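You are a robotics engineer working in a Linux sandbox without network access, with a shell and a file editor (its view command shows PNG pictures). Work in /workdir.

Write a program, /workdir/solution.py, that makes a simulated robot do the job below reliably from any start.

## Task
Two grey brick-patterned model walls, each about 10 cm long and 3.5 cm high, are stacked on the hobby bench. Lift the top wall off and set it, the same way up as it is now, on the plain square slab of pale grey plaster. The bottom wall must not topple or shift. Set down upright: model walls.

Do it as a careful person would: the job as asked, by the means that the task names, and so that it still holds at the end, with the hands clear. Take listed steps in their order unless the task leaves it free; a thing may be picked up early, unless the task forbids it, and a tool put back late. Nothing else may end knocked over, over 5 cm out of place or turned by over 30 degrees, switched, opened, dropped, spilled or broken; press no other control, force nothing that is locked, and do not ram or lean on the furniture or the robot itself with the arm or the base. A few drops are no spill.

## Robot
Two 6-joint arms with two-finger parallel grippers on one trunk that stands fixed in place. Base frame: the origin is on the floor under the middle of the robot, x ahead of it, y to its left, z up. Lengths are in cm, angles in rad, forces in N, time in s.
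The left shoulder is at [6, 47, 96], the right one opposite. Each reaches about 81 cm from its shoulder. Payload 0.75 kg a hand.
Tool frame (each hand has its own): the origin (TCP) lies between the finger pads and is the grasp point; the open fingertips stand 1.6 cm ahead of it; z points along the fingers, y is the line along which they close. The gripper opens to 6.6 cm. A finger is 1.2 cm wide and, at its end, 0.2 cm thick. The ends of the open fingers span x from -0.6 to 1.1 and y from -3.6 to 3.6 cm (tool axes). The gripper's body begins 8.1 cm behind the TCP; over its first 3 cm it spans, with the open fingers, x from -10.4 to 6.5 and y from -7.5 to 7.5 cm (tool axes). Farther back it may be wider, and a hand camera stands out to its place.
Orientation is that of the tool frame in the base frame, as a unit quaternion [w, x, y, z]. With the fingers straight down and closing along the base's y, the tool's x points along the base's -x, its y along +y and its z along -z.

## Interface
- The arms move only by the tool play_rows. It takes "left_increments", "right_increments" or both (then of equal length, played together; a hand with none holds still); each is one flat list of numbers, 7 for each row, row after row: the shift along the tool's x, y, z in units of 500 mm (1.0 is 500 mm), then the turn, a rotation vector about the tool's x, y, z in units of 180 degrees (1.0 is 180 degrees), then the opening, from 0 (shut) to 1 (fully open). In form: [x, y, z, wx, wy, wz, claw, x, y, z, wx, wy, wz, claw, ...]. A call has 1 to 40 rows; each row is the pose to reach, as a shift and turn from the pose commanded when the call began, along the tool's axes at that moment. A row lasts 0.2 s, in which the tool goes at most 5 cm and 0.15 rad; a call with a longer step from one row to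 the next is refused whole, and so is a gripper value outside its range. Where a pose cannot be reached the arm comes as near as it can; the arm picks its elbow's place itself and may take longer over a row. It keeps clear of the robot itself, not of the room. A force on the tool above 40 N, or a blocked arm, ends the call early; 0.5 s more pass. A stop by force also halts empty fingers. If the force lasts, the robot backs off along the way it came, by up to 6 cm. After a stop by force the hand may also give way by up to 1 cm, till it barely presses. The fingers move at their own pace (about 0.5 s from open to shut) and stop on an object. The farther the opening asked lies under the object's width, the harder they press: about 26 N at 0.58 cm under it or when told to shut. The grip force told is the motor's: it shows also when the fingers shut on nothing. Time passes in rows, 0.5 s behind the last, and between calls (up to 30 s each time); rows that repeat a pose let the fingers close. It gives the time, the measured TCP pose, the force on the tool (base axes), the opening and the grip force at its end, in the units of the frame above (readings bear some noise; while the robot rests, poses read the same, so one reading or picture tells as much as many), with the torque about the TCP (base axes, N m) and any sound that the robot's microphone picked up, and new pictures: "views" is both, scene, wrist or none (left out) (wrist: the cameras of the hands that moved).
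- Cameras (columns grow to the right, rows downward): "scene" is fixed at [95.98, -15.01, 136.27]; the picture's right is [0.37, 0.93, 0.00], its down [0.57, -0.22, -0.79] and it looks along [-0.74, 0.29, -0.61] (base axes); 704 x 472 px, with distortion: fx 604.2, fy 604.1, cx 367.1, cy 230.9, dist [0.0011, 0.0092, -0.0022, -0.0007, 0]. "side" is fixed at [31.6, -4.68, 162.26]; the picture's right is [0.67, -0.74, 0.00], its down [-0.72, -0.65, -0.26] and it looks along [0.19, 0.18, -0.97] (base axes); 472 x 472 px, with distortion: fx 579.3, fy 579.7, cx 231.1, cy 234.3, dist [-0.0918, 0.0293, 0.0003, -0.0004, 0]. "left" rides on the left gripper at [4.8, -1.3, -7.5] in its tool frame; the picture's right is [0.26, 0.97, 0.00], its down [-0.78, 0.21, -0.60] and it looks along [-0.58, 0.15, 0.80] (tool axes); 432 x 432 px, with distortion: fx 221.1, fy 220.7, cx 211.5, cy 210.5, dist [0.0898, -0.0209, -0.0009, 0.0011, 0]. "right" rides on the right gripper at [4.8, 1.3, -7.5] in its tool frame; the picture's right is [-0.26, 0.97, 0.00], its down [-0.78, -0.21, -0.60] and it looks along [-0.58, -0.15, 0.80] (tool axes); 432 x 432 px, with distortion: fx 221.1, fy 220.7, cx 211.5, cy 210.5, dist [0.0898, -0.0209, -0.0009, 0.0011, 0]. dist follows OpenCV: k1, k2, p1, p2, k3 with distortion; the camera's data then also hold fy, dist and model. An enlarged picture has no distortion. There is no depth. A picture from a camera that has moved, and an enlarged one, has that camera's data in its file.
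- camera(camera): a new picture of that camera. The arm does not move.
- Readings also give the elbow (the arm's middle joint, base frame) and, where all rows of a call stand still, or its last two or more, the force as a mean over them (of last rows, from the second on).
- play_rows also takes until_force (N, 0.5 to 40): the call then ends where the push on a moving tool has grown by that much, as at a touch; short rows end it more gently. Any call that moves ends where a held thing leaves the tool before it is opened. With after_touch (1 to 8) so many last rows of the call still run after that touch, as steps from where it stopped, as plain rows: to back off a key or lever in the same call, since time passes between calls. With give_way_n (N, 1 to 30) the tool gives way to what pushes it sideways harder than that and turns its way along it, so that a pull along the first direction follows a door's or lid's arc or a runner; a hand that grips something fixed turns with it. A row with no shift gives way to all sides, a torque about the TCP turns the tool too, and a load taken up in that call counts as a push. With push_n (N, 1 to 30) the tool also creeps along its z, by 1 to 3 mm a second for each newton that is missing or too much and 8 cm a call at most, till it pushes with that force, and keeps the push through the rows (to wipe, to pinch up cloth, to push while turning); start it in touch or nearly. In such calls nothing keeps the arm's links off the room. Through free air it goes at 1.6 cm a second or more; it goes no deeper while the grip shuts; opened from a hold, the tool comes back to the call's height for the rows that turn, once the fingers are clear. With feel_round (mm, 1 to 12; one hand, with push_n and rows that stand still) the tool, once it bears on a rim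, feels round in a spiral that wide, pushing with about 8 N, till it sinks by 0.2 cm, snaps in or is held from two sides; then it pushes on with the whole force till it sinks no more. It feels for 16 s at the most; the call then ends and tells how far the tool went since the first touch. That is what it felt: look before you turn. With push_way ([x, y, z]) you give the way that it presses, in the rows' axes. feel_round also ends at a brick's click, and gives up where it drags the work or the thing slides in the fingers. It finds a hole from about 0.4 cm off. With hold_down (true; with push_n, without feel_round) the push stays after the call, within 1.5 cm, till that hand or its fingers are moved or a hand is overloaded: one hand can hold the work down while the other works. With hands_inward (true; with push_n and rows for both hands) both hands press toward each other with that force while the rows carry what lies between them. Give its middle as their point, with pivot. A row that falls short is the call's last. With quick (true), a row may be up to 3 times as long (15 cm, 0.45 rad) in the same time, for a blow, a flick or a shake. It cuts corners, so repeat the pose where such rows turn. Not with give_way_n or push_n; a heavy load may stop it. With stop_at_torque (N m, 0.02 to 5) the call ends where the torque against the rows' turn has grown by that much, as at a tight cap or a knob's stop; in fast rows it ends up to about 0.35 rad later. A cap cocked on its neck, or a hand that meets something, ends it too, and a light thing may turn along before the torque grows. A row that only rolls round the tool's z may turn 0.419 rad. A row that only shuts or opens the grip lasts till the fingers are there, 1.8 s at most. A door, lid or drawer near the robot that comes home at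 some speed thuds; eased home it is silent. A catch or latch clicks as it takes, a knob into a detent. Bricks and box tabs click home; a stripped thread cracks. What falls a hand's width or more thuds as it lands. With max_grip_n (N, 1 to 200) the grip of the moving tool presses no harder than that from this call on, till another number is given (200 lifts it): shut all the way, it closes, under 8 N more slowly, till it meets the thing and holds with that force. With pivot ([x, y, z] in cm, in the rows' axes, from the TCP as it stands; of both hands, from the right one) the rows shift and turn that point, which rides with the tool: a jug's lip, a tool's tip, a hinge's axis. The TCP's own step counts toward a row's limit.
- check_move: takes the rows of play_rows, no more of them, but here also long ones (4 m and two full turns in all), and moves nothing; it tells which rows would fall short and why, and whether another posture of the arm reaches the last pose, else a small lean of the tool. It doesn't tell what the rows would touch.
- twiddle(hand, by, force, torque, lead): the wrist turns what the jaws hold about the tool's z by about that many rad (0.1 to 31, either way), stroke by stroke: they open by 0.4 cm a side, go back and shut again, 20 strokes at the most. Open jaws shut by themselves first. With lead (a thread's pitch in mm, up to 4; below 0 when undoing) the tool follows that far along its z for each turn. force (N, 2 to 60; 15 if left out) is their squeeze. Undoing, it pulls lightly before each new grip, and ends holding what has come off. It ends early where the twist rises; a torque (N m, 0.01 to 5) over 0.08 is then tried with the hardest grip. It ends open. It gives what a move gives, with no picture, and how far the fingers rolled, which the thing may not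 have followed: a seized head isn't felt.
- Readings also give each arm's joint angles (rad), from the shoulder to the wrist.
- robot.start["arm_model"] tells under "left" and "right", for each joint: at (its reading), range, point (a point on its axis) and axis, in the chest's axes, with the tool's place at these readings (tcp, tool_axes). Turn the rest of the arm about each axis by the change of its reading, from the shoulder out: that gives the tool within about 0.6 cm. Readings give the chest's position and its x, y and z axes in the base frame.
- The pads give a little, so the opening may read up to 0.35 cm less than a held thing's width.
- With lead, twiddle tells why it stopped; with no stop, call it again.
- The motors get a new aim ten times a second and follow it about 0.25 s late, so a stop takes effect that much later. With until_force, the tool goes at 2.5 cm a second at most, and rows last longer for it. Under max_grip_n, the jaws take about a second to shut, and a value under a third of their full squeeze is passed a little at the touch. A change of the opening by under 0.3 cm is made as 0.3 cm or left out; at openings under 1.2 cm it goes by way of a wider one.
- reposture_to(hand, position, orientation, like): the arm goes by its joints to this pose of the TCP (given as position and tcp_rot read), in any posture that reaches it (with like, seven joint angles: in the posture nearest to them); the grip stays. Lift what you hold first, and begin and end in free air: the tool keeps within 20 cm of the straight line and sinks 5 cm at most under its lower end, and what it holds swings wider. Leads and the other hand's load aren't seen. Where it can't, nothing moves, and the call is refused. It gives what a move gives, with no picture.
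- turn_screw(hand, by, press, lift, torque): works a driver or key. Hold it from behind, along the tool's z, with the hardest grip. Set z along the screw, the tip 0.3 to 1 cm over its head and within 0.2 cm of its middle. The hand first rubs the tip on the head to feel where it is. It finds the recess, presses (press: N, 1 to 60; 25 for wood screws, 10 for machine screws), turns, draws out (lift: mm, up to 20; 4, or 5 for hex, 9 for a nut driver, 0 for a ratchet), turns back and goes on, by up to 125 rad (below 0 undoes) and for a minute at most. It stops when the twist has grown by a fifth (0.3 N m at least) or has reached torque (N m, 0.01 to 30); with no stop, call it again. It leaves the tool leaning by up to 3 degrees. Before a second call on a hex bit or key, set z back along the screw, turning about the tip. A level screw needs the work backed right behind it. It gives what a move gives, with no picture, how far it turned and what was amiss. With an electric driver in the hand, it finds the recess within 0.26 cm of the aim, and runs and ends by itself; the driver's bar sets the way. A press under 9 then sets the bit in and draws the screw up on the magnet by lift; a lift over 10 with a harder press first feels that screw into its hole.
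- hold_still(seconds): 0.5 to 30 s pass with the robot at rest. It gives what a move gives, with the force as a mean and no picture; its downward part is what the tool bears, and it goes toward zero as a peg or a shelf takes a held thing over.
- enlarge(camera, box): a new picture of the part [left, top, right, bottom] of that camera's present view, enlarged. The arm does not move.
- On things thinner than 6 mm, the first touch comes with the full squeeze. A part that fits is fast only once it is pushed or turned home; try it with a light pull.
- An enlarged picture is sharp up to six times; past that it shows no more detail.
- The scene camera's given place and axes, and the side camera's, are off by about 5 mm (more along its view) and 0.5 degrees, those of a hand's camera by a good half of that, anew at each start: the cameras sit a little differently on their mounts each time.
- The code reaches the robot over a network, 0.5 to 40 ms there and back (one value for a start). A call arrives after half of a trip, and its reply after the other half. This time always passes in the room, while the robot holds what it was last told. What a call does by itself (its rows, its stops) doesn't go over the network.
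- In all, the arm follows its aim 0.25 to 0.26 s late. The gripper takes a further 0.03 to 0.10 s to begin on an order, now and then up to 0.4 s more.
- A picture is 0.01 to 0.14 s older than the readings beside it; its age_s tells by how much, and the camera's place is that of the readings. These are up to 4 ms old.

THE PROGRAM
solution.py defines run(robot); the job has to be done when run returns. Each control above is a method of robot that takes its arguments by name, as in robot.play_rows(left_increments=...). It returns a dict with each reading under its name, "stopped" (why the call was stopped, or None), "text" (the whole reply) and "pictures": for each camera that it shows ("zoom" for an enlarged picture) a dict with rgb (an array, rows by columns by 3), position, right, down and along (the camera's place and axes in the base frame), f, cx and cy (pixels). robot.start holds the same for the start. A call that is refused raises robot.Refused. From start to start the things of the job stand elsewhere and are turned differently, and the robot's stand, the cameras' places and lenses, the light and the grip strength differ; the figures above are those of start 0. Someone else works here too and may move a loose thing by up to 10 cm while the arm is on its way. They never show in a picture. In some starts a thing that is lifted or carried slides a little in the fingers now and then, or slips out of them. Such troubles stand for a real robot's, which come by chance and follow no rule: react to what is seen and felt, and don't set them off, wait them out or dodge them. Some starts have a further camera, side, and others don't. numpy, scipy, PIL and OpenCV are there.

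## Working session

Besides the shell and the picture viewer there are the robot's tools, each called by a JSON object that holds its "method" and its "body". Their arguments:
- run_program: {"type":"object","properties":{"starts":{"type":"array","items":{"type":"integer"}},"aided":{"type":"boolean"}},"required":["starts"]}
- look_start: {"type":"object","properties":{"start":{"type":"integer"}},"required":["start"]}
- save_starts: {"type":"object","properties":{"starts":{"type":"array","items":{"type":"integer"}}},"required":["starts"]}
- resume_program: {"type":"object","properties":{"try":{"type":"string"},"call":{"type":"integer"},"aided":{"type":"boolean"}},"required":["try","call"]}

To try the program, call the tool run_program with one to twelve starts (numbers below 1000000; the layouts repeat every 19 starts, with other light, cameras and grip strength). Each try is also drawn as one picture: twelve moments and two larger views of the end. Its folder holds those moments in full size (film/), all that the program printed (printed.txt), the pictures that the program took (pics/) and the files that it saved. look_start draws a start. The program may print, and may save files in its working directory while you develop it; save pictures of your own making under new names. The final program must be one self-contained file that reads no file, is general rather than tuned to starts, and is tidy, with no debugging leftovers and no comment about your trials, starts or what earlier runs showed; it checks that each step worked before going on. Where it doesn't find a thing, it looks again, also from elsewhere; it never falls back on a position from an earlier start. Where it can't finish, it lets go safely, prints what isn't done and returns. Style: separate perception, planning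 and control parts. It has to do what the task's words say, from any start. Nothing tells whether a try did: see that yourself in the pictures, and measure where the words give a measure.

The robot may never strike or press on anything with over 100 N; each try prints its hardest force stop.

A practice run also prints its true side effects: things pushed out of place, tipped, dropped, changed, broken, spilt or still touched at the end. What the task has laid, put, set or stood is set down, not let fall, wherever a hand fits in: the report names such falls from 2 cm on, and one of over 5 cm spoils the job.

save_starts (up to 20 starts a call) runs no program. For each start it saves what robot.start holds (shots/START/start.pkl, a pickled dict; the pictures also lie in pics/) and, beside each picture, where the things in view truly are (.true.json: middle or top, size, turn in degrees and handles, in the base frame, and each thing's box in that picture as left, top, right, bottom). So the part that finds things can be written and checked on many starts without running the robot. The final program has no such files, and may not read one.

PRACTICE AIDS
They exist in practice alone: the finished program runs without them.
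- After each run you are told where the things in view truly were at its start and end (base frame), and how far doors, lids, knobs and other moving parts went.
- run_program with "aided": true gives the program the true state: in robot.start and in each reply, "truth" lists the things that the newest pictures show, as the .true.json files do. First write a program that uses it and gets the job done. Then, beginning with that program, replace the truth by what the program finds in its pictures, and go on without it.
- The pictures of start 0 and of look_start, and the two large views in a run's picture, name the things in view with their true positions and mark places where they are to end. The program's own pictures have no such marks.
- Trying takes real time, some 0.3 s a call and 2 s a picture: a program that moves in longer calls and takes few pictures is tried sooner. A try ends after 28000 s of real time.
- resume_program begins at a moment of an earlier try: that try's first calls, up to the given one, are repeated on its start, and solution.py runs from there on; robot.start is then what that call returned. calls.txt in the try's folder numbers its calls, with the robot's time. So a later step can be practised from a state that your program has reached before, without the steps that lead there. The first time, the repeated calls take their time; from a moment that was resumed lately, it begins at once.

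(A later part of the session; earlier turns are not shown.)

View /workdir/v.png

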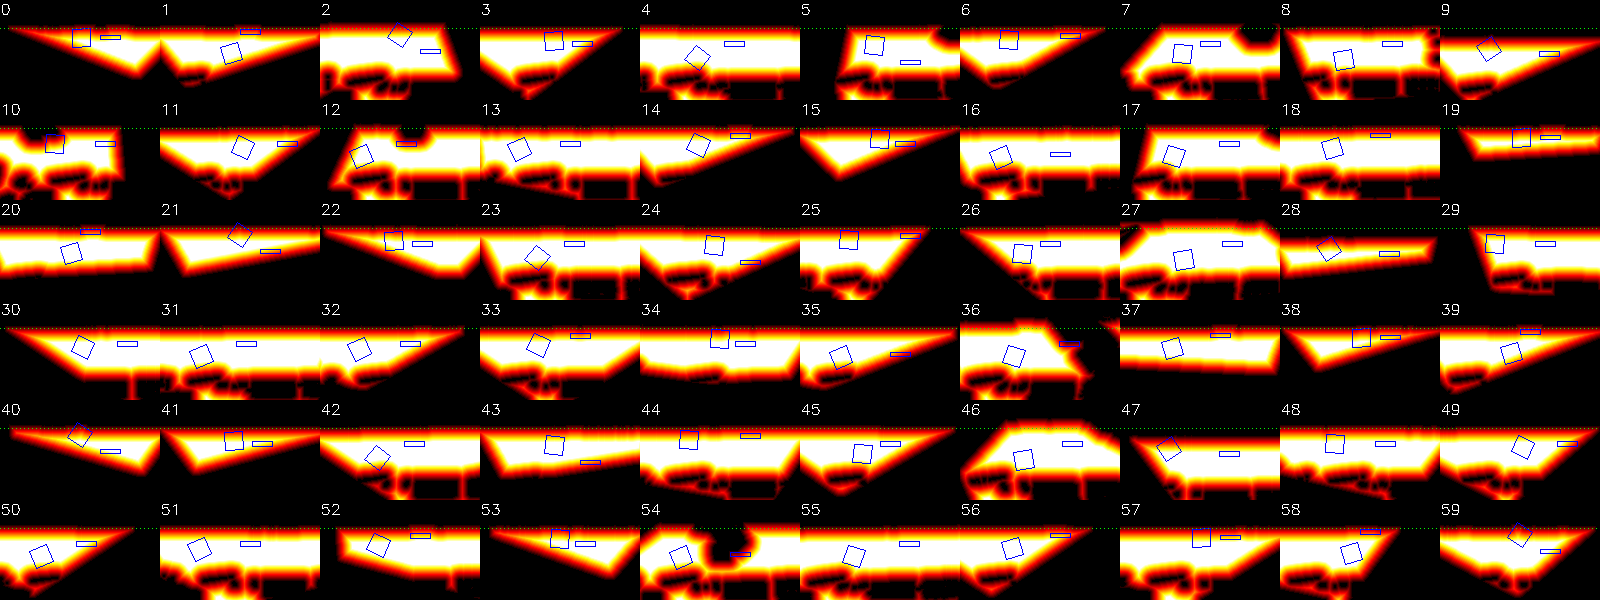

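```bash
cd /workdir && ls -la . src dev && cat src/a_geometry.py
```

```text
.:
total 10412
drwxr-xr-x  8 agent agent    4096 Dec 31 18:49 .
drwxr-xr-x 22 root  root     4096 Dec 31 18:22 ..
drwxr-xr-x  2 agent agent    4096 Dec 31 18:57 dev
drwxr-xr-x  2 agent agent    4096 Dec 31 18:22 pics
drwxr-xr-x 13 agent agent    4096 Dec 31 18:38 runs
-rw-r--r--  1 agent agent 4666951 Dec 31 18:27 sheet_scene0.png
-rw-r--r--  1 agent agent 4890862 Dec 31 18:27 sheet_scene1.png
-rw-r--r--  1 agent agent  768597 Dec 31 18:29 sheet_side.jpg
drwxr-xr-x 62 agent agent    4096 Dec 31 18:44 shots
-rw-r--r--  1 agent agent    4234 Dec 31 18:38 solution.py
drwxr-xr-x  2 agent agent    4096 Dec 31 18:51 src
drwxr-xr-x  3 agent agent    4096 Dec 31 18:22 start0
-rw-r--r--  1 agent agent     713 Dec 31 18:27 summary.py
-rw-r--r--  1 agent agent  275647 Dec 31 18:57 v.png

dev:
total 68
drwxr-xr-x 2 agent agent 4096 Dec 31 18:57 .
drwxr-xr-x 8 agent agent 4096 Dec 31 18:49 ..
-rw-r--r-- 1 agent agent 1476 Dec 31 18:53 colours.py
-rw-r--r-- 1 agent agent 1970 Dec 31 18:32 explore1.py
-rw-r--r-- 1 agent agent  786 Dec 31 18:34 explore2.py
-rw-r--r-- 1 agent agent 1547 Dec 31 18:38 explore3.py
-rw-r--r-- 1 agent agent  695 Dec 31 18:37 fing0.py
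-rw-r--r-- 1 agent agent 3913 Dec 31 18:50 fingfit.py
-rw-r--r-- 1 agent agent  965 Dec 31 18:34 head.py
-rw-r--r-- 1 agent agent 1722 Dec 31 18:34 kin.py
-rw-r--r-- 1 agent agent 1128 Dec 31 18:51 lib.py
-rw-r--r-- 1 agent agent 1145 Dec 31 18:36 plot2.py
-rw-r--r-- 1 agent agent 1071 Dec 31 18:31 reach.py
-rw-r--r-- 1 agent agent  649 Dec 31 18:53 show_search.py
-rw-r--r-- 1 agent agent 1215 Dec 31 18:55 test_hand.py
-rw-r--r-- 1 agent agent  996 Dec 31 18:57 test_map.py
-rw-r--r-- 1 agent agent 1157 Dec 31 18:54 test_search.py

src:
total 36
drwxr-xr-x 2 agent agent  4096 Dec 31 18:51 .
drwxr-xr-x 8 agent agent  4096 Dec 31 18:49 ..
-rw-r--r-- 1 agent agent  6725 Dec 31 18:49 a_geometry.py
-rw-r--r-- 1 agent agent  6914 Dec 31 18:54 b_view.py
-rw-r--r-- 1 agent agent 10181 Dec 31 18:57 c_find.py
"""Lift the top model wall off the stack and stand it on the plaster slab.

The fixed cameras find the things, a hand camera measures them against the
fingers, and the wall is carried level, close over the bench.  Where no one
arm reaches both places, one arm stands the wall on a clear spot of the bench
and the other takes it from there.  Lengths are in cm, angles in rad.
"""
from dataclasses import dataclass, replace
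from itertools import product

import cv2
import numpy as np
from scipy.spatial.transform import Rotation

BENCH_Z = 80.0
WALL_SIZE = np.array([10.0, 2.2, 3.6])
SLAB_SIZE = np.array([9.0, 9.0, 1.8])
BRICK_LENGTH, BRICK_HEIGHT = 2.0, 1.2
FULL_OPENING = 6.6
UP = np.array([0.0, 0.0, 1.0])


# ================================================================== geometry

def turn(vector):
    """Rotation matrix (or a stack of them) of a rotation vector."""
    return Rotation.from_rotvec(vector).as_matrix()


def turn_of(matrix):
    return Rotation.from_matrix(matrix).as_rotvec()


def about_y(angle):
    c, s = np.cos(angle), np.sin(angle)
    return np.array([[c, 0.0, s], [0.0, 1.0, 0.0], [-s, 0.0, c]])


def about_z(angle):
    c, s = np.cos(angle), np.sin(angle)
    return np.array([[c, -s, 0.0], [s, c, 0.0], [0.0, 0.0, 1.0]])


def unit(vectors):
    return vectors / np.maximum(np.linalg.norm(vectors, axis=-1, keepdims=True), 1e-9)


def wrap(angle, period=2 * np.pi):
    return (angle + period / 2) % period - period / 2


@dataclass(frozen=True, eq=False)
class Pose:
    """A frame: its origin, and its axes as the columns of a matrix."""
    origin: np.ndarray
    axes: np.ndarray

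    @staticmethod
    def level(origin, heading):
        return Pose(np.array(origin, float), about_z(heading))

    def __matmul__(self, other):
        return Pose(self.place(other.origin), self.axes @ other.axes)

    def inverse(self):
        return Pose(-self.origin @ self.axes, self.axes.T)

    def place(self, points):
        return points @ self.axes.T + self.origin

    def local(self, points):
        return (points - self.origin) @ self.axes

    def shifted(self, shift):
        return Pose(self.origin + shift, self.axes)

    def toward(self, other, share):
        return Pose(self.origin + share * (other.origin - self.origin),
                    turn(share * turn_of(other.axes @ self.axes.T)) @ self.axes)

    def apart(self, other):
        """Distance and angle to another pose."""
        return (np.linalg.norm(other.origin - self.origin),
                np.linalg.norm(turn_of(other.axes @ self.axes.T)))

    @property
    def heading(self):
        return np.arctan2(self.axes[1, 0], self.axes[0, 0])

    @property
    def lean(self):
        return np.arccos(np.clip(self.axes[2, 2], -1.0, 1.0))


STILL = Pose(np.zeros(3), np.eye(3))


@dataclass(frozen=True, eq=False)
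class Block:
    """A box with rounded edges: a wall, the stack of both, or the slab."""
    pose: Pose
    size: np.ndarray
    rounding: float
    bricks: bool

    @staticmethod
    def wall(x=0.0, y=0.0, heading=0.0, foot=BENCH_Z, storeys=1):
        size = WALL_SIZE * [1, 1, storeys]
        return Block(Pose.level([x, y, foot + size[2] / 2], heading), size, 0.15, True)

    @staticmethod
    def slab(x=0.0, y=0.0, heading=0.0):
        return Block(Pose.level([x, y, BENCH_Z + SLAB_SIZE[2] / 2], heading), SLAB_SIZE, 0.3, False)

    def moved(self, motion):
        return replace(self, pose=motion @ self.pose)

    def corners(self):
        return self.pose.place(np.array(list(product((-0.5, 0.5), repeat=3))) * self.size)

    def distance(self, points):
        """How far points lie outside the block."""
        beyond = np.abs(self.pose.local(points)) - self.size / 2
        return np.linalg.norm(np.maximum(beyond, 0.0), axis=-1)

    def in_line(self, eye, points, margin=0.0):
        """Whether the lines of sight from the eye through the points meet the block."""
        start = self.pose.local(eye)
        rays = self.pose.local(points) - start
        rays = np.where(np.abs(rays) < 1e-9, 1e-9, rays)
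        half = self.size / 2 + margin
        a, b = (-half - start) / rays, (half - start) / rays
        enter, leave = np.minimum(a, b).max(-1), np.maximum(a, b).min(-1)
        return (enter < leave) & (leave > 0)

    def outline(self, eye, spacing):
        """Points on the edges with their tangents, outward normals and a mask of
        those that form the silhouette.  The eye may be a stack of shape (n, 1, 3)."""
        core = self.size / 2 - self.rounding
        points, tangents, first, second = [], [], [], []
        for k, s1, s2 in product(range(3), (-1, 1), (-1, 1)):
            along, n1, n2 = np.roll(np.eye(3), -k, axis=0) * [[1], [s1], [s2]]
            count = max(2, int(round(self.size[k] / spacing)))
            for share in (np.arange(count) + 0.5) / count * 2 - 1:
                points.append((along * share + n1 + n2) * core)
                tangents.append(along), first.append(n1), second.append(n2)
        points, tangents, first, second = map(np.array, (points, tangents, first, second))
        sight = self.pose.local(eye) - points
        a, b = (sight * first).sum(-1, keepdims=True), (sight * second).sum(-1, keepdims=True)
        normals = unit(np.abs(b) * first + np.abs(a) * second)
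        back = self.pose.axes.T
        return (self.pose.place(points + self.rounding * normals), tangents @ back,
                normals @ back, (a * b < 0)[..., 0])

    def joints(self, eye, spacing):
        """Points and tangents of the mortar joints that face the eye."""
        half = self.size / 2
        face = half - self.rounding / 3
        x, y, z = np.eye(3)
        lines = [(x * at + z * face[2], y, z, BRICK_LENGTH)
                 for at in np.arange(BRICK_LENGTH - half[0], half[0] - 0.1, BRICK_LENGTH)]
        for at, side in product(np.arange(BRICK_HEIGHT - half[2], half[2] - 0.1, BRICK_HEIGHT), (-1, 1)):
            lines.append((z * at + x * side * face[0], y, x * side, BRICK_HEIGHT))
            lines.append((z * at + y * side * face[1], x, y * side, BRICK_HEIGHT))
        points, tangents, gaps = [], [], []
        for middle, along, outward, pitch in lines if self.bricks else []:
            facing = unit(self.pose.local(eye) - middle) @ outward
            if facing > 0.15:
                span = half @ along - 0.35
                for at in np.linspace(-span, span, min(8, int(2 * span / spacing) + 1)):
                    points.append(middle + at * along), tangents.append(along), gaps.append(pitch * facing)
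        points, tangents = np.reshape(points, (-1, 3)), np.reshape(tangents, (-1, 3))
        return self.pose.place(points), tangents @ self.pose.axes.T, np.array(gaps)
```

```bash
cd /workdir && cat src/b_view.py src/c_find.py
```

```text
# ================================================================ perception

class View:
    """A picture with its camera, and the colour measures that the fits use."""

    def __init__(self, picture, camera=None):
        axes = np.column_stack([picture["right"], picture["down"], picture["along"]])
        self.camera = camera or Pose(np.array(picture["position"], float), axes)
        self.focal = np.array([picture["f"], picture.get("fy", picture["f"])], float)
        self.centre = np.array([picture["cx"], picture["cy"]], float)
        self.dist = np.array(picture.get("dist", np.zeros(5)), float)
        self.rgb = cv2.GaussianBlur(np.asarray(picture["rgb"], np.float32), (0, 0), 0.6)
        self.bright = self.rgb.mean(2)
        self.chroma = self.rgb[..., 0] - self.rgb[..., 2]
        self.open = np.ones(self.bright.shape, np.uint8)

    @property
    def eye(self):
        return self.camera.origin

    def project(self, points):
        """Pixels of points; far outside the picture for what the lens can't see."""
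        local = self.camera.local(points)
        x, y = np.moveaxis(local[..., :2] / np.maximum(local[..., 2:], 0.05), -1, 0)
        k1, k2, p1, p2, k3 = self.dist
        r2 = x * x + y * y
        bent = np.minimum(r2, 2.0)
        radial = 1 + bent * (k1 + bent * (k2 + bent * k3))
        flat = np.stack([x * radial + 2 * p1 * x * y + p2 * (r2 + 2 * x * x),
                         y * radial + 2 * p2 * x * y + p1 * (r2 + 2 * y * y)], -1)
        return np.clip(flat * self.focal + self.centre, -5000, 5000)

    def pixel_size(self, points):
        return np.maximum(self.camera.local(points)[..., 2:], 0.5) / self.focal[0]

    @staticmethod
    def read(image, pixels):
        """Values of an image at pixels, 0 outside it."""
        count = int(np.prod(pixels.shape[:-1]))
        grid = np.zeros((count // 1024 + 1, 1024, 2), np.float32)
        grid.reshape(-1, 2)[:count] = pixels.reshape(-1, 2)
        values = cv2.remap(image, grid, None, cv2.INTER_LINEAR)
        return values.reshape(-1, *image.shape[2:])[:count].reshape(pixels.shape[:-1] + image.shape[2:])

    def sees(self, pixels):
        inside = ((pixels > 1) & (pixels < np.array(self.open.shape[::-1]) - 2)).all(-1)
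        return inside & (self.read(self.open, pixels) > 0)

    def hide(self, points, margin=3):
        """Leave out the part of the picture that the hull of these points covers."""
        hull = cv2.convexHull(np.round(self.project(points)).astype(np.int32))
        cv2.fillConvexPoly(self.open, hull, 0)
        cv2.polylines(self.open, [hull], True, 0, 2 * margin)

    def wood(self):
        """Brightness and chroma of the bare bench in this picture."""
        pixels = self.project(np.mgrid[52:74:0.7, -50:50:0.7, BENCH_Z:BENCH_Z + 1].reshape(3, -1).T)
        pixels = pixels[self.sees(pixels)]
        bright, chroma = self.read(self.bright, pixels), self.read(self.chroma, pixels)
        timber = (chroma > 0.35 * bright) & (bright > 60)
        if timber.sum() < 20:
            return 160.0, 100.0
        return np.median(bright[timber]), np.median(chroma[timber])

    def greyness(self):
        """1 where a pixel has the colour of plaster, 0 on wood and on what is black."""
        bright, chroma = self.wood()
        shade = self.bright / bright
        limit = np.interp(shade, [0.2, 0.5, 1.2, 1.45], [0.2, 0.44, 0.48, 0.25])
        pale = np.clip((limit - self.chroma / chroma) / 0.16 + 0.5, 0, 1)
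        return (pale * np.clip((shade - 0.15) / 0.1, 0, 1)).astype(np.float32)

    def find_edges(self, points, tangents, normals, reach, kind):
        """Look along each normal, up to `reach` pixels, for an edge of the given kind.
        Returns its offset in pixels and how clear it is (0 to 1)."""
        size = self.pixel_size(points)
        steps = np.arange(-np.ceil(np.max(reach)) - 2, np.ceil(np.max(reach)) + 2.1, 0.5)
        across = points[:, None] + (normals * size)[:, None] * steps[:, None]
        pixels = self.project(across[:, None] + (tangents * size)[:, None, None] * np.array([-1.2, 0, 1.2])[:, None, None])
        colour = self.read(self.rgb, pixels).mean(1)
        seen = self.sees(pixels).all(1)
        bright, chroma = colour.mean(-1), colour[..., 0] - colour[..., 2]
        level = (bright * seen).sum(1, keepdims=True) / np.maximum(seen.sum(1, keepdims=True), 1) + 15
        rise = (bright[:, 5:-1] - bright[:, 1:-5]) / level
        if kind == "joint":
            answer = 2 * (np.minimum(bright[:, 6:], bright[:, :-6]) - bright[:, 3:-3]) / level
        elif kind == "finger":
            answer = rise
        else:
            answer = np.hypot(np.maximum(chroma[:, 5:-1] - chroma[:, 1:-5], 0) / level * 1.5, 0.4 * rise)
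        steps, valid = steps[3:-3], seen[:, 6:] & seen[:, :-6]
        near = np.exp(-0.5 * (steps / np.reshape(reach, (-1, 1))) ** 2) * (np.abs(steps) <= np.reshape(reach, (-1, 1)))
        best = np.clip(np.argmax(answer * near * valid, 1), 1, len(steps) - 2)
        rows = np.arange(len(points))
        before, peak, after = (answer[rows, best + k] for k in (-1, 0, 1))
        shift = np.clip(0.5 * (after - before) / np.maximum(2 * peak - before - after, 1e-6), -1, 1)
        usable = valid[rows, best - 1] & valid[rows, best + 1] & valid[:, len(steps) // 2]
        return steps[best] + 0.5 * shift, np.clip((peak - 0.02) / 0.2, 0, 1) * usable


def small_motion(vector, pivot):
    """The motion that shifts by vector[:3] and turns by vector[3:] about a pivot."""
    axes = turn(vector[3:])
    return Pose(pivot + vector[:3] - axes @ pivot, axes)


def align(view, marks, pivot, spread, start=None, reaches=(6, 4, 3, 2.5, 2, 2)):
    """Find the small motion that lays a model's edges on those in the picture.

    marks(motion, reach) gives the model's points, normals, offsets and weights;
    spread is the covariance of the motion.  Returns the motion's vector and the
    share of the points that found their edge.
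    """
    vector = np.zeros(6) if start is None else np.array(start, float)
    stiffness = np.linalg.inv(spread)
    agreed = 0.0
    for reach in reaches:
        points, normals, offsets, weights = marks(small_motion(vector, pivot), reach)
        if len(points) < 8:
            return vector, 0.0
        rows = np.hstack([normals, np.cross(points - pivot - vector[:3], normals)]) / view.pixel_size(points)
        step = np.zeros(6)
        for scale in (0.6 * reach, 0.4 * reach, max(0.25 * reach, 0.7), max(0.2 * reach, 0.7)):
            misses = offsets - rows @ step
            trust = 0.3 * weights / (1 + (misses / scale) ** 2)
            step = np.linalg.solve(rows.T @ (rows * trust[:, None]) + stiffness,
                                   rows.T @ (trust * offsets) - stiffness @ vector)
        vector = vector + step
        agreed = np.mean((np.abs(offsets - rows @ step) < 1.5) & (weights > 0.1))
    return vector, agreed


# The edge of a finger as the hand camera sees it: tool x, distance outward from the pad, tool z.
FINGER_EDGE = np.array([[1.29, 1.48, -0.97], [0.76, 0.10, 1.82], [-0.25, 0.06, 1.72], [-1.55, 0.42, -1.97]])


def finger_edges(opening):
    return [(FINGER_EDGE + [0, opening / 2, 0]) * [1, side, 1] for side in (-1, 1)]


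def calibrate_mount(picture, mount, opening):
    """Correct a hand camera's pose in the tool frame by where it sees the fingers.
    Returns the pose and the share of the fingers' edges that was found."""
    view = View(picture, mount)
    points, tangents, outward = [], [], []
    for edge in finger_edges(opening):
        for a, b, count in zip(edge, edge[1:], (12, 4, 12)):
            for share in np.arange(1, count + 1) / (count + 1):
                points.append(a + share * (b - a)), tangents.append(unit(b - a))
                outward.append(points[-1] - edge.mean(0))
    points, tangents = np.array(points), np.array(tangents)

    def marks(motion, reach):
        at, along = motion.place(points), tangents @ motion.axes.T
        normals = unit(np.cross(along, at - view.eye))
        normals *= np.sign((normals * outward).sum(1, keepdims=True))
        return (at, normals, *view.find_edges(at, along, normals, reach, "finger"))

    spread = np.diag([0.3] * 3 + [0.005] * 3) ** 2
    vector, agreed = align(view, marks, view.eye, spread, reaches=(18, 14, 10, 6, 3, 2, 2))
    return small_motion(vector, view.eye).inverse() @ mount, agreed


def hide_fingers(view, tool, opening):
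    for edge in finger_edges(opening):
        roots = edge[[0, 3]] + 0.8 * (edge[[0, 3]] - edge[[1, 2]])
        view.hide(tool.place(np.vstack([edge, roots])))


def outline_contrast(view, grey, block, others, origins, axes, margin):
    """For each motion of the block, how much greyer it is just inside its outline than outside."""
    eyes = np.einsum("nji,nj->ni", axes, view.eye - origins)[:, None]
    points, _, normals, rim = block.outline(eyes, 1.4)
    step = normals * margin * np.linalg.norm(points - eyes, axis=-1, keepdims=True) / view.focal[0]
    inner, outer = (view.project((points + side * step) @ axes.transpose(0, 2, 1) + origins[:, None])
                    for side in (-1, 1))
    valid = rim & view.sees(inner) & view.sees(outer)
    contrast = view.read(grey, inner) - view.read(grey, outer)
    for other in others:
        contrast = np.where(other.in_line(eyes, points + step), 0.7 * view.read(grey, inner), contrast)
    return (np.where(valid, contrast, 0.3) * rim).sum(1) / np.maximum(rim.sum(1), 1)


def block_marks(view, block, others):
    """The function that `align` needs for a block: its silhouette and its joints."""
    spacing = float(np.clip(6 * view.pixel_size(block.pose.origin)[0], 0.3, 1.0))

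    def marks(motion, reach):
        moved = block.moved(motion)
        points, tangents, normals, rim = moved.outline(view.eye, spacing)
        rim &= view.sees(view.project(points))
        points, tangents, normals = points[rim], tangents[rim], normals[rim]
        offsets, weights = view.find_edges(points, tangents, normals, reach, "rim")
        for other in others:
            outside = points + 3 * normals * view.pixel_size(points)
            weights = np.where(other.moved(motion).in_line(view.eye, outside, 0.2), 0.4 * weights, weights)
        found = [(points, normals, offsets, weights)]
        points, tangents, gaps = moved.joints(view.eye, spacing)
        gaps = gaps / view.pixel_size(points)[:, 0]
        plain = (gaps > max(2.5 * reach, 6)) & view.sees(view.project(points))
        if plain.any():
            points, tangents = points[plain], tangents[plain]
            normals = unit(np.cross(tangents, points - view.eye))
            offsets, weights = view.find_edges(points, tangents, normals, reach, "joint")
            found.append((points, normals, offsets, 0.7 * weights))
        return tuple(np.concatenate(part) for part in zip(*found))

    return marks


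def doubt(shift, angle, heading, lever):
    """Covariance of a block's motion: a shift, a turn about a point `lever` short of
    its middle, and a turn of its own about the vertical."""
    effect = np.eye(6)
    effect[:3, 3:] = np.cross(np.eye(3), lever).T
    spread = effect @ np.diag([shift] * 3 + [angle] * 3) ** 2 @ effect.T
    spread[5, 5] += heading ** 2
    return spread


def measure(view, block, others, spread):
    """The pose of a block that lies within `spread` of where it is expected.
    Returns the motion that brings it there and the share of its edges that was found."""
    pivot, grey, stiffness = block.pose.origin, view.greyness(), np.linalg.inv(spread)
    random = np.random.default_rng(0)
    mean, scatter = np.zeros(6), 1.5 * spread
    for margin in (9, 7, 5, 4, 3, 2.5, 2):
        vectors = random.multivariate_normal(mean, scatter, 500)
        axes = turn(vectors[:, 3:])
        soft = cv2.GaussianBlur(grey, (0, 0), 0.6 * margin)
        score = outline_contrast(view, soft, block, others, pivot + vectors[:, :3] - axes @ pivot, axes, margin)
        best = vectors[np.argsort(0.003 * ((vectors @ stiffness) * vectors).sum(1) - score)[:25]]
        mean, scatter = best.mean(0), 1.5 * np.cov(best.T) + 0.002 * spread
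    marks = block_marks(view, block, others)
    fits = [align(view, marks, pivot, spread, start) for start in (mean, best[0], None)]
    vector, agreed = max(fits, key=lambda fit: fit[1])
    return small_motion(vector, pivot), agreed


def body_points(block):
    shares = np.array(list(product(np.linspace(-0.4, 0.4, 5), repeat=3)))
    return block.pose.place(shares * block.size)


def search(view, model, region):
    """Places in a region of the bench where a fixed camera's picture looks like the
    model (a block at x = y = 0), as (score, block), the best first."""
    grey = view.greyness()
    (x0, x1), (y0, y1) = region
    spots = np.mgrid[x0:x1:0.7, y0:y1:0.7, 0:1].reshape(3, -1).T
    spots = spots[view.read(grey, view.project(spots + model.pose.origin)) > 0.5]
    if not len(spots):
        return []
    period = np.pi / 2 if model.size[0] == model.size[1] else np.pi
    headings = np.arange(0, period - 0.01, np.pi / 16)
    soft, margin = cv2.GaussianBlur(grey, (0, 0), 1.5), 0.55 / view.pixel_size(spots.mean(0) + model.pose.origin)[0]
    scores = np.array([outline_contrast(view, soft, model, [], spots, np.tile(about_z(heading), (len(spots), 1, 1)), margin)
                       for heading in headings])
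    found = []
    for _ in range(5):
        h, s = np.unravel_index(np.argmax(scores), scores.shape)
        if scores[h, s] < 0.3:
            break
        block, agreed = settle_on_bench(view, model.moved(Pose.level(spots[s], headings[h])))
        found.append((likeness(view, grey, block, agreed), block))
        scores[:, np.linalg.norm(spots - spots[s], axis=1) < 4.0] = 0
    return sorted(found, key=lambda item: -item[0])


def settle_on_bench(view, block, others=()):
    """Refine the place and heading of a block in a fixed camera's picture."""
    spread = np.diag([1.0, 1.0, 1e-3, 1e-4, 1e-4, 0.2]) ** 2
    vector, agreed = align(view, block_marks(view, block, others), block.pose.origin, spread)
    return block.moved(small_motion(vector, block.pose.origin)), agreed


def likeness(view, grey, block, agreed):
    """0 to 1: how well the picture shows a grey thing with this block's outline.
    The slab must also be pale and plain."""
    pixels = view.project(body_points(block))
    seen = view.sees(pixels)
    if seen.mean() < 0.4:
        return 0.0
    rim = outline_contrast(view, grey, block, [], np.zeros((1, 3)), np.eye(3)[None], 2.0)[0]
    score = view.read(grey, pixels[seen]).mean() * (rim + agreed) / 2
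    if block.bricks:
        return score
    top = block.pose.place(np.mgrid[-3.5:3.6:0.5, -3.5:3.6:0.5, 0:1].reshape(3, -1).T + UP * block.size[2] / 2)
    pixels = view.project(top)
    level = view.read(view.bright, pixels[view.sees(pixels)])
    if len(level) < 30:
        return 0.0
    pale = np.clip((np.median(level) / view.wood()[0] - 0.65) / 0.25, 0, 1)
    plain = np.clip((0.16 - np.mean(np.abs(level / np.median(level) - 1))) / 0.08, 0, 1)
    return pale * plain * (score + 0.5) / 1.5


class ClearBench:
    """A map of how far each place on the bench is from its edge and from other things."""
    CELL = 0.5
    CORNER = np.array([36.0, -60.0])
    SHAPE = (100, 240)

    def __init__(self, sightings):
        """Each sighting is a view and the known blocks that stand in it."""
        cells = np.indices(self.SHAPE).transpose(1, 2, 0) * self.CELL + self.CORNER
        points = np.dstack([cells, np.full(self.SHAPE, BENCH_Z)])
        bare, taken = np.zeros(self.SHAPE, bool), np.zeros(self.SHAPE, bool)
        for view, blocks in sightings:
            pixels = view.project(points)
            seen = view.sees(pixels)
            for block in blocks:
                seen &= ~block.in_line(view.eye, points, 0.8)
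            red, green, blue = np.moveaxis(view.read(view.rgb, pixels), -1, 0)
            bright, chroma = view.wood()
            hue = (red - green) / np.maximum(red - blue, 1)
            coloured = seen & (view.read(view.greyness(), pixels) < 0.5) & (red > 0.4 * bright)
            middle = coloured & (cells[..., 0] > 56) & (cells[..., 0] < 72) & (red - blue > 0.7 * chroma)
            if middle.sum() < 50:
                continue
            glare = (red + green + blue) / 3 > 1.1 * bright
            timber = seen & glare | coloured & (np.abs(hue - np.median(hue[middle])) < 0.1)
            bare |= timber
            taken |= seen & ~timber
        bare = cv2.morphologyEx(bare.astype(np.uint8), cv2.MORPH_OPEN, np.ones((7, 7), np.uint8))
        top = np.zeros(self.SHAPE, np.uint8)
        if bare.any():
            cv2.fillConvexPoly(top, cv2.convexHull(cv2.findNonZero(bare)), 1)
        clutter = cv2.morphologyEx((taken & (bare == 0)).astype(np.uint8), cv2.MORPH_OPEN, np.ones((2, 2), np.uint8))
        self.room = cv2.distanceTransform(top & (1 - clutter), cv2.DIST_L2, 5) * self.CELL

    def at(self, points):
        return View.read(self.room, ((points[..., :2] - self.CORNER) / self.CELL)[..., ::-1])
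```

```bash
cd /workdir && cat dev/kin.py dev/head.py dev/explore3.py dev/lib.py dev/test_hand.py dev/test_map.py
```

```text
import numpy as np
from scipy.spatial.transform import Rotation as Rot
def rz(a): return Rot.from_rotvec([0,0,a]).as_matrix()
def ry(a): return Rot.from_rotvec([0,a,0]).as_matrix()
def wrap(a): return (a+np.pi)%(2*np.pi)-np.pi
class Kin:
    def __init__(s,start,side):
        m=start['arm_model'][side]; P=np.array(m['point'])
        s.shoulder=P[1]+start['chest position']
        s.upper=np.linalg.norm(P[3]-P[1]); s.fore=np.linalg.norm(P[5]-P[3]); s.hand=np.linalg.norm(m['tcp']-P[5])
        u=P[3]-P[1]; s.sign=np.sign(m['axis'][0][2]); h=s.sign*m['at'][0]
        s.crook=np.arctan2(u[0]*np.cos(h)+u[1]*np.sin(h),u[2])-m['at'][1]
        s.range=np.array(m['range'])
    def span(s,p,R): return np.linalg.norm(p-s.hand*R[:,2]-s.shoulder)
    def ik(s,p,R):
        w=p-s.hand*R[:,2]-s.shoulder; D=np.linalg.norm(w)
        if D>s.upper+s.fore: return None
        h=np.arctan2(w[1],w[0]); a=np.arctan2(np.hypot(w[0],w[1]),w[2])
        up=a-np.arccos((s.upper**2+D*D-s.fore**2)/(2*s.upper*D)); fo=a+np.arccos((s.fore**2+D*D-s.upper**2)/(2*s.fore*D))
        M=(rz(h)@ry(fo)).T@R
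        q5=np.arctan2(M[1,2],M[0,2]); q6=np.arccos(np.clip(M[2,2],-1,1)); q7=np.arctan2(M[2,1],-M[2,0])
        return np.array([s.sign*h,up-s.crook,0,fo-up+s.crook,s.sign*q5,q6,s.sign*q7])
def tool(heading,tilt,over):
    d=np.array([np.cos(heading),np.sin(heading),0]); up=np.array([0,0,1.])
    z=np.sin(tilt)*d-np.cos(tilt)*up; x=np.cos(tilt)*d+np.sin(tilt)*up
    if not over: x=-x
    return np.column_stack([x,np.cross(z,x),z])
def fk(s,q):
    H=rz(s.sign*q[0]); F=H@ry(q[1]+q[3])
    R=F@rz(s.sign*q[4])@ry(q[5])@rz(s.sign*q[6])
    return s.shoulder+s.upper*(H@ry(q[1]+s.crook))[:,2]+s.fore*F[:,2]+s.hand*R[:,2],R
Kin.fk=fk
import pickle
from scipy.spatial.transform import Slerp
def pose(r,side):
    q=r[side+'_tcp_rot']; return np.array(r[side+'_position']),Rot.from_quat(list(q[1:])+[q[0]]).as_matrix()
LOG=[]
class Hand:
    def __init__(s,robot,side):
        s.robot,s.side=robot,side; s.p,s.R=pose(robot.start,side); s.claw=1.0
    def go(s,p,R,step=3.0,turn=0.12,**kw):
        rv=Rot.from_matrix(s.R.T@R).as_rotvec(); d=s.R.T@(p-s.p)
        n=int(max(1,np.ceil(np.linalg.norm(d)/step),np.ceil(np.linalg.norm(rv)/turn)))
        rows=[]
        for i in range(1,n+1): rows+=list(d*i/n/50)+list(rv*i/n/np.pi)+[s.claw]
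        r=s.robot.play_rows(**{s.side+'_increments':rows},**kw); s.p,s.R=p,R
        s.show(r); return r
    def show(s,r):
        mp,mR=pose(r,s.side)
        print('t',r['time'],'cmd',s.p.round(2),'err',(mp-s.p).round(2),'rot',np.degrees(Rot.from_matrix(mR@s.R.T).as_rotvec()).round(1),'F',r[s.side+'_wrist_force'],'q',r[s.side+'_joint angles'],r['stopped'])
def run(robot):
    truth=robot.start['truth']; things=truth['things'] if isinstance(truth,dict) else truth
    w=max((t for t in things if t['name']=='model wall'),key=lambda t:t['centre'][2])
    b=[t for t in things if t['name'].startswith('plaster')][0]
    W=np.array(w['centre']); B=np.array(b['centre'])
    def snap(side,tag,**kw):
        r=robot.camera(camera=side); LOG.append(dict(tag=tag,side=side,r=r,W=W,B=B,byaw=b['yaw']))
    def to(H,p,R):
        K=Kin(robot.start,H.side)
        while K.span(p,R)>59.8: p=p-[0.3,0,0]
        H.go(p,R); H.go(p,R)
    L=Hand(robot,'left'); L.show=lambda r:None
    Rr=Hand(robot,'right'); Rr.show=lambda r:None
    for H,y in((L,22),(Rr,-25)):
        H.go(np.array([54,y,97.]),tool(np.sign(-y)*0.5,np.radians(-25) if 0 else np.radians(0),False))
        for c in(1,0.66,0.33,0.05):
            H.claw=c; H.go(H.p,H.R); H.go(H.p,H.R); snap(H.side,f'claw')
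        H.claw=1; H.go(np.array([40,y*1.3,102.]),tool(np.sign(-y)*0.5,0,False))
    g=W+[0,0,0.8]
    to(L,g+[0,10,12],tool(-np.pi/2,np.radians(25),False)); snap('left','look')
    R=tool(-np.pi/2,np.radians(48),False)
    for off in([0,12,8],[0,6,5],[0,3,4],[0,0,4]):
        to(L,g+off,R); snap('left','pre')
    to(L,g+[0,6,10],R)
    L.go(np.array([38,25,102.]),tool(0,0,False))
    d=B-[6,-47,0]; h=np.arctan2(d[1],d[0]); u=np.array([np.cos(h),np.sin(h),0])
    R=tool(h,np.radians(48),False)
    for back,up in((12,12),(6,8),(0,6)):
        to(Rr,B-back*u+[0,0,up],R); snap('right','slab')
    pickle.dump(LOG,open('log.pkl','wb'))
import pickle,glob,json,time,sys
exec(''.join(open(f).read() for f in sorted(glob.glob('/workdir/src/*.py'))))
def truth(i):
    th={}
    for f in glob.glob(f'/workdir/shots/{i}/pics/*.true.json'):
        for t in json.load(open(f))['things']: th[t['name']]=t
    w,b=th['model wall'],th['plaster model base']
    return Block.wall(*w['centre'][:2],np.radians(w['yaw']),storeys=2),Block.slab(*b['centre'][:2],np.radians(b['yaw']))
def nominal(side):
    s=1 if side=='right' else -1
    A=np.column_stack([[-s*0.256,0.967,0],[-0.776,-s*0.205,-0.597],[-0.577,-s*0.153,0.802]]);u,_,v=np.linalg.svd(A)
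    return Pose(np.array([4.8,s*1.3,-7.5]),u@v)
def draw(view,blocks,k=1.0,box=None):
    im=view.rgb[...,::-1].astype(np.uint8).copy(); im[view.open==0,0]//=2
    im=cv2.resize(im,None,fx=k,fy=k,interpolation=cv2.INTER_CUBIC)
    for b,c in zip(blocks,[(0,255,0),(255,0,255),(0,0,255),(255,255,0)]):
        p,_,_,rim=b.outline(view.eye,0.3);j=b.joints(view.eye,0.4)[0]
        for q in (view.project(np.vstack([p[rim],j]))+.5)*k-.5: cv2.circle(im,tuple(np.round(q).astype(int).tolist()),0 if k<1.4 else 1,c,-1)
    return im
exec(open('/workdir/dev/lib.py').read())
np.set_printoptions(suppress=True,precision=2,linewidth=170)
ims=[]
for st in (0,1,3,6,7,9,10,15):
    L=pickle.load(open(f'runs/004_start{st}/log.pkl','rb'));W,S=truth(st);s=pickle.load(open(f'shots/{st}/start.pkl','rb'))
    M={}
    for side,k in(('left',0),('right',4)):
        M[side],ag=calibrate_mount(s['pictures'][side],nominal(side),6.6);m2,ag2=calibrate_mount(L[k]['r']['pictures'][side],nominal(side),6.6)
        if side=='left': print(st,side,M[side].origin,m2.origin,round(ag,2),round(ag2,2))
    for o in L[8:]:
        side=o['side'];p=o['r']['pictures'][side];tool=View(p).camera@nominal(side).inverse();v=View(p,tool@M[side]);hide_fingers(v,tool,6.6)
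        b,other=(W,S) if side=='left' else (S,W)
        t0=time.time();m,ag=measure(v,b,[other],doubt(1.2,0.05,0.03,b.pose.origin-tool.origin))
        true=m.inverse()@tool
        print('  ',o['tag'],'tcp err',true.origin-tool.origin,'rot',np.degrees(turn_of(m.inverse().axes)),'ag %.2f'%ag)
        if st in(0,7,9): ims.append(cv2.resize(draw(v,[b.moved(m),other.moved(m)])[:240,96:336],(240,240)))
cv2.imwrite('v.png',np.vstack([np.hstack(ims[k*8:k*8+8]) for k in range(3)]));print(time.time()-t0)
exec(open('/workdir/dev/lib.py').read())
ims=[]
for i in range(60):
    s=pickle.load(open(f'shots/{i}/start.pkl','rb'));v=View(s['pictures']['scene']);T=truth(i)
    B=[search(v,m,((44,76),(-45,45)))[0] for m in(Block.wall(storeys=2),Block.slab())]
    e=[np.linalg.norm(b.pose.origin-t.pose.origin) for (sc,b),t in zip(B,T)]
    if max(e)>3.2 or min(B[0][0],B[1][0])<.62: print(i,np.round(e,1),[round(float(b[0]),2) for b in B])
    v.camera=v.camera.shifted(T[0].pose.origin-B[0][1].pose.origin);d=Pose(T[0].pose.origin-B[0][1].pose.origin,np.eye(3))
    m=ClearBench([(v,[b.moved(d) for _,b in B])]);im=cv2.applyColorMap(np.clip(m.room*30,0,255).astype(np.uint8),cv2.COLORMAP_HOT)
    for t in T: cv2.polylines(im,[cv2.convexHull(((t.corners()[:,:2]-m.CORNER)/m.CELL)[:,::-1].astype(np.int32))],True,(255,0,0))
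    im[28,::4]=(0,255,0);cv2.putText(im,str(i),(40,14),0,.5,(255,255,255));ims.append(im[:,40:200])
cv2.imwrite('v.png',np.vstack([np.hstack(ims[k*10:k*10+10]) for k in range(6)]))
```

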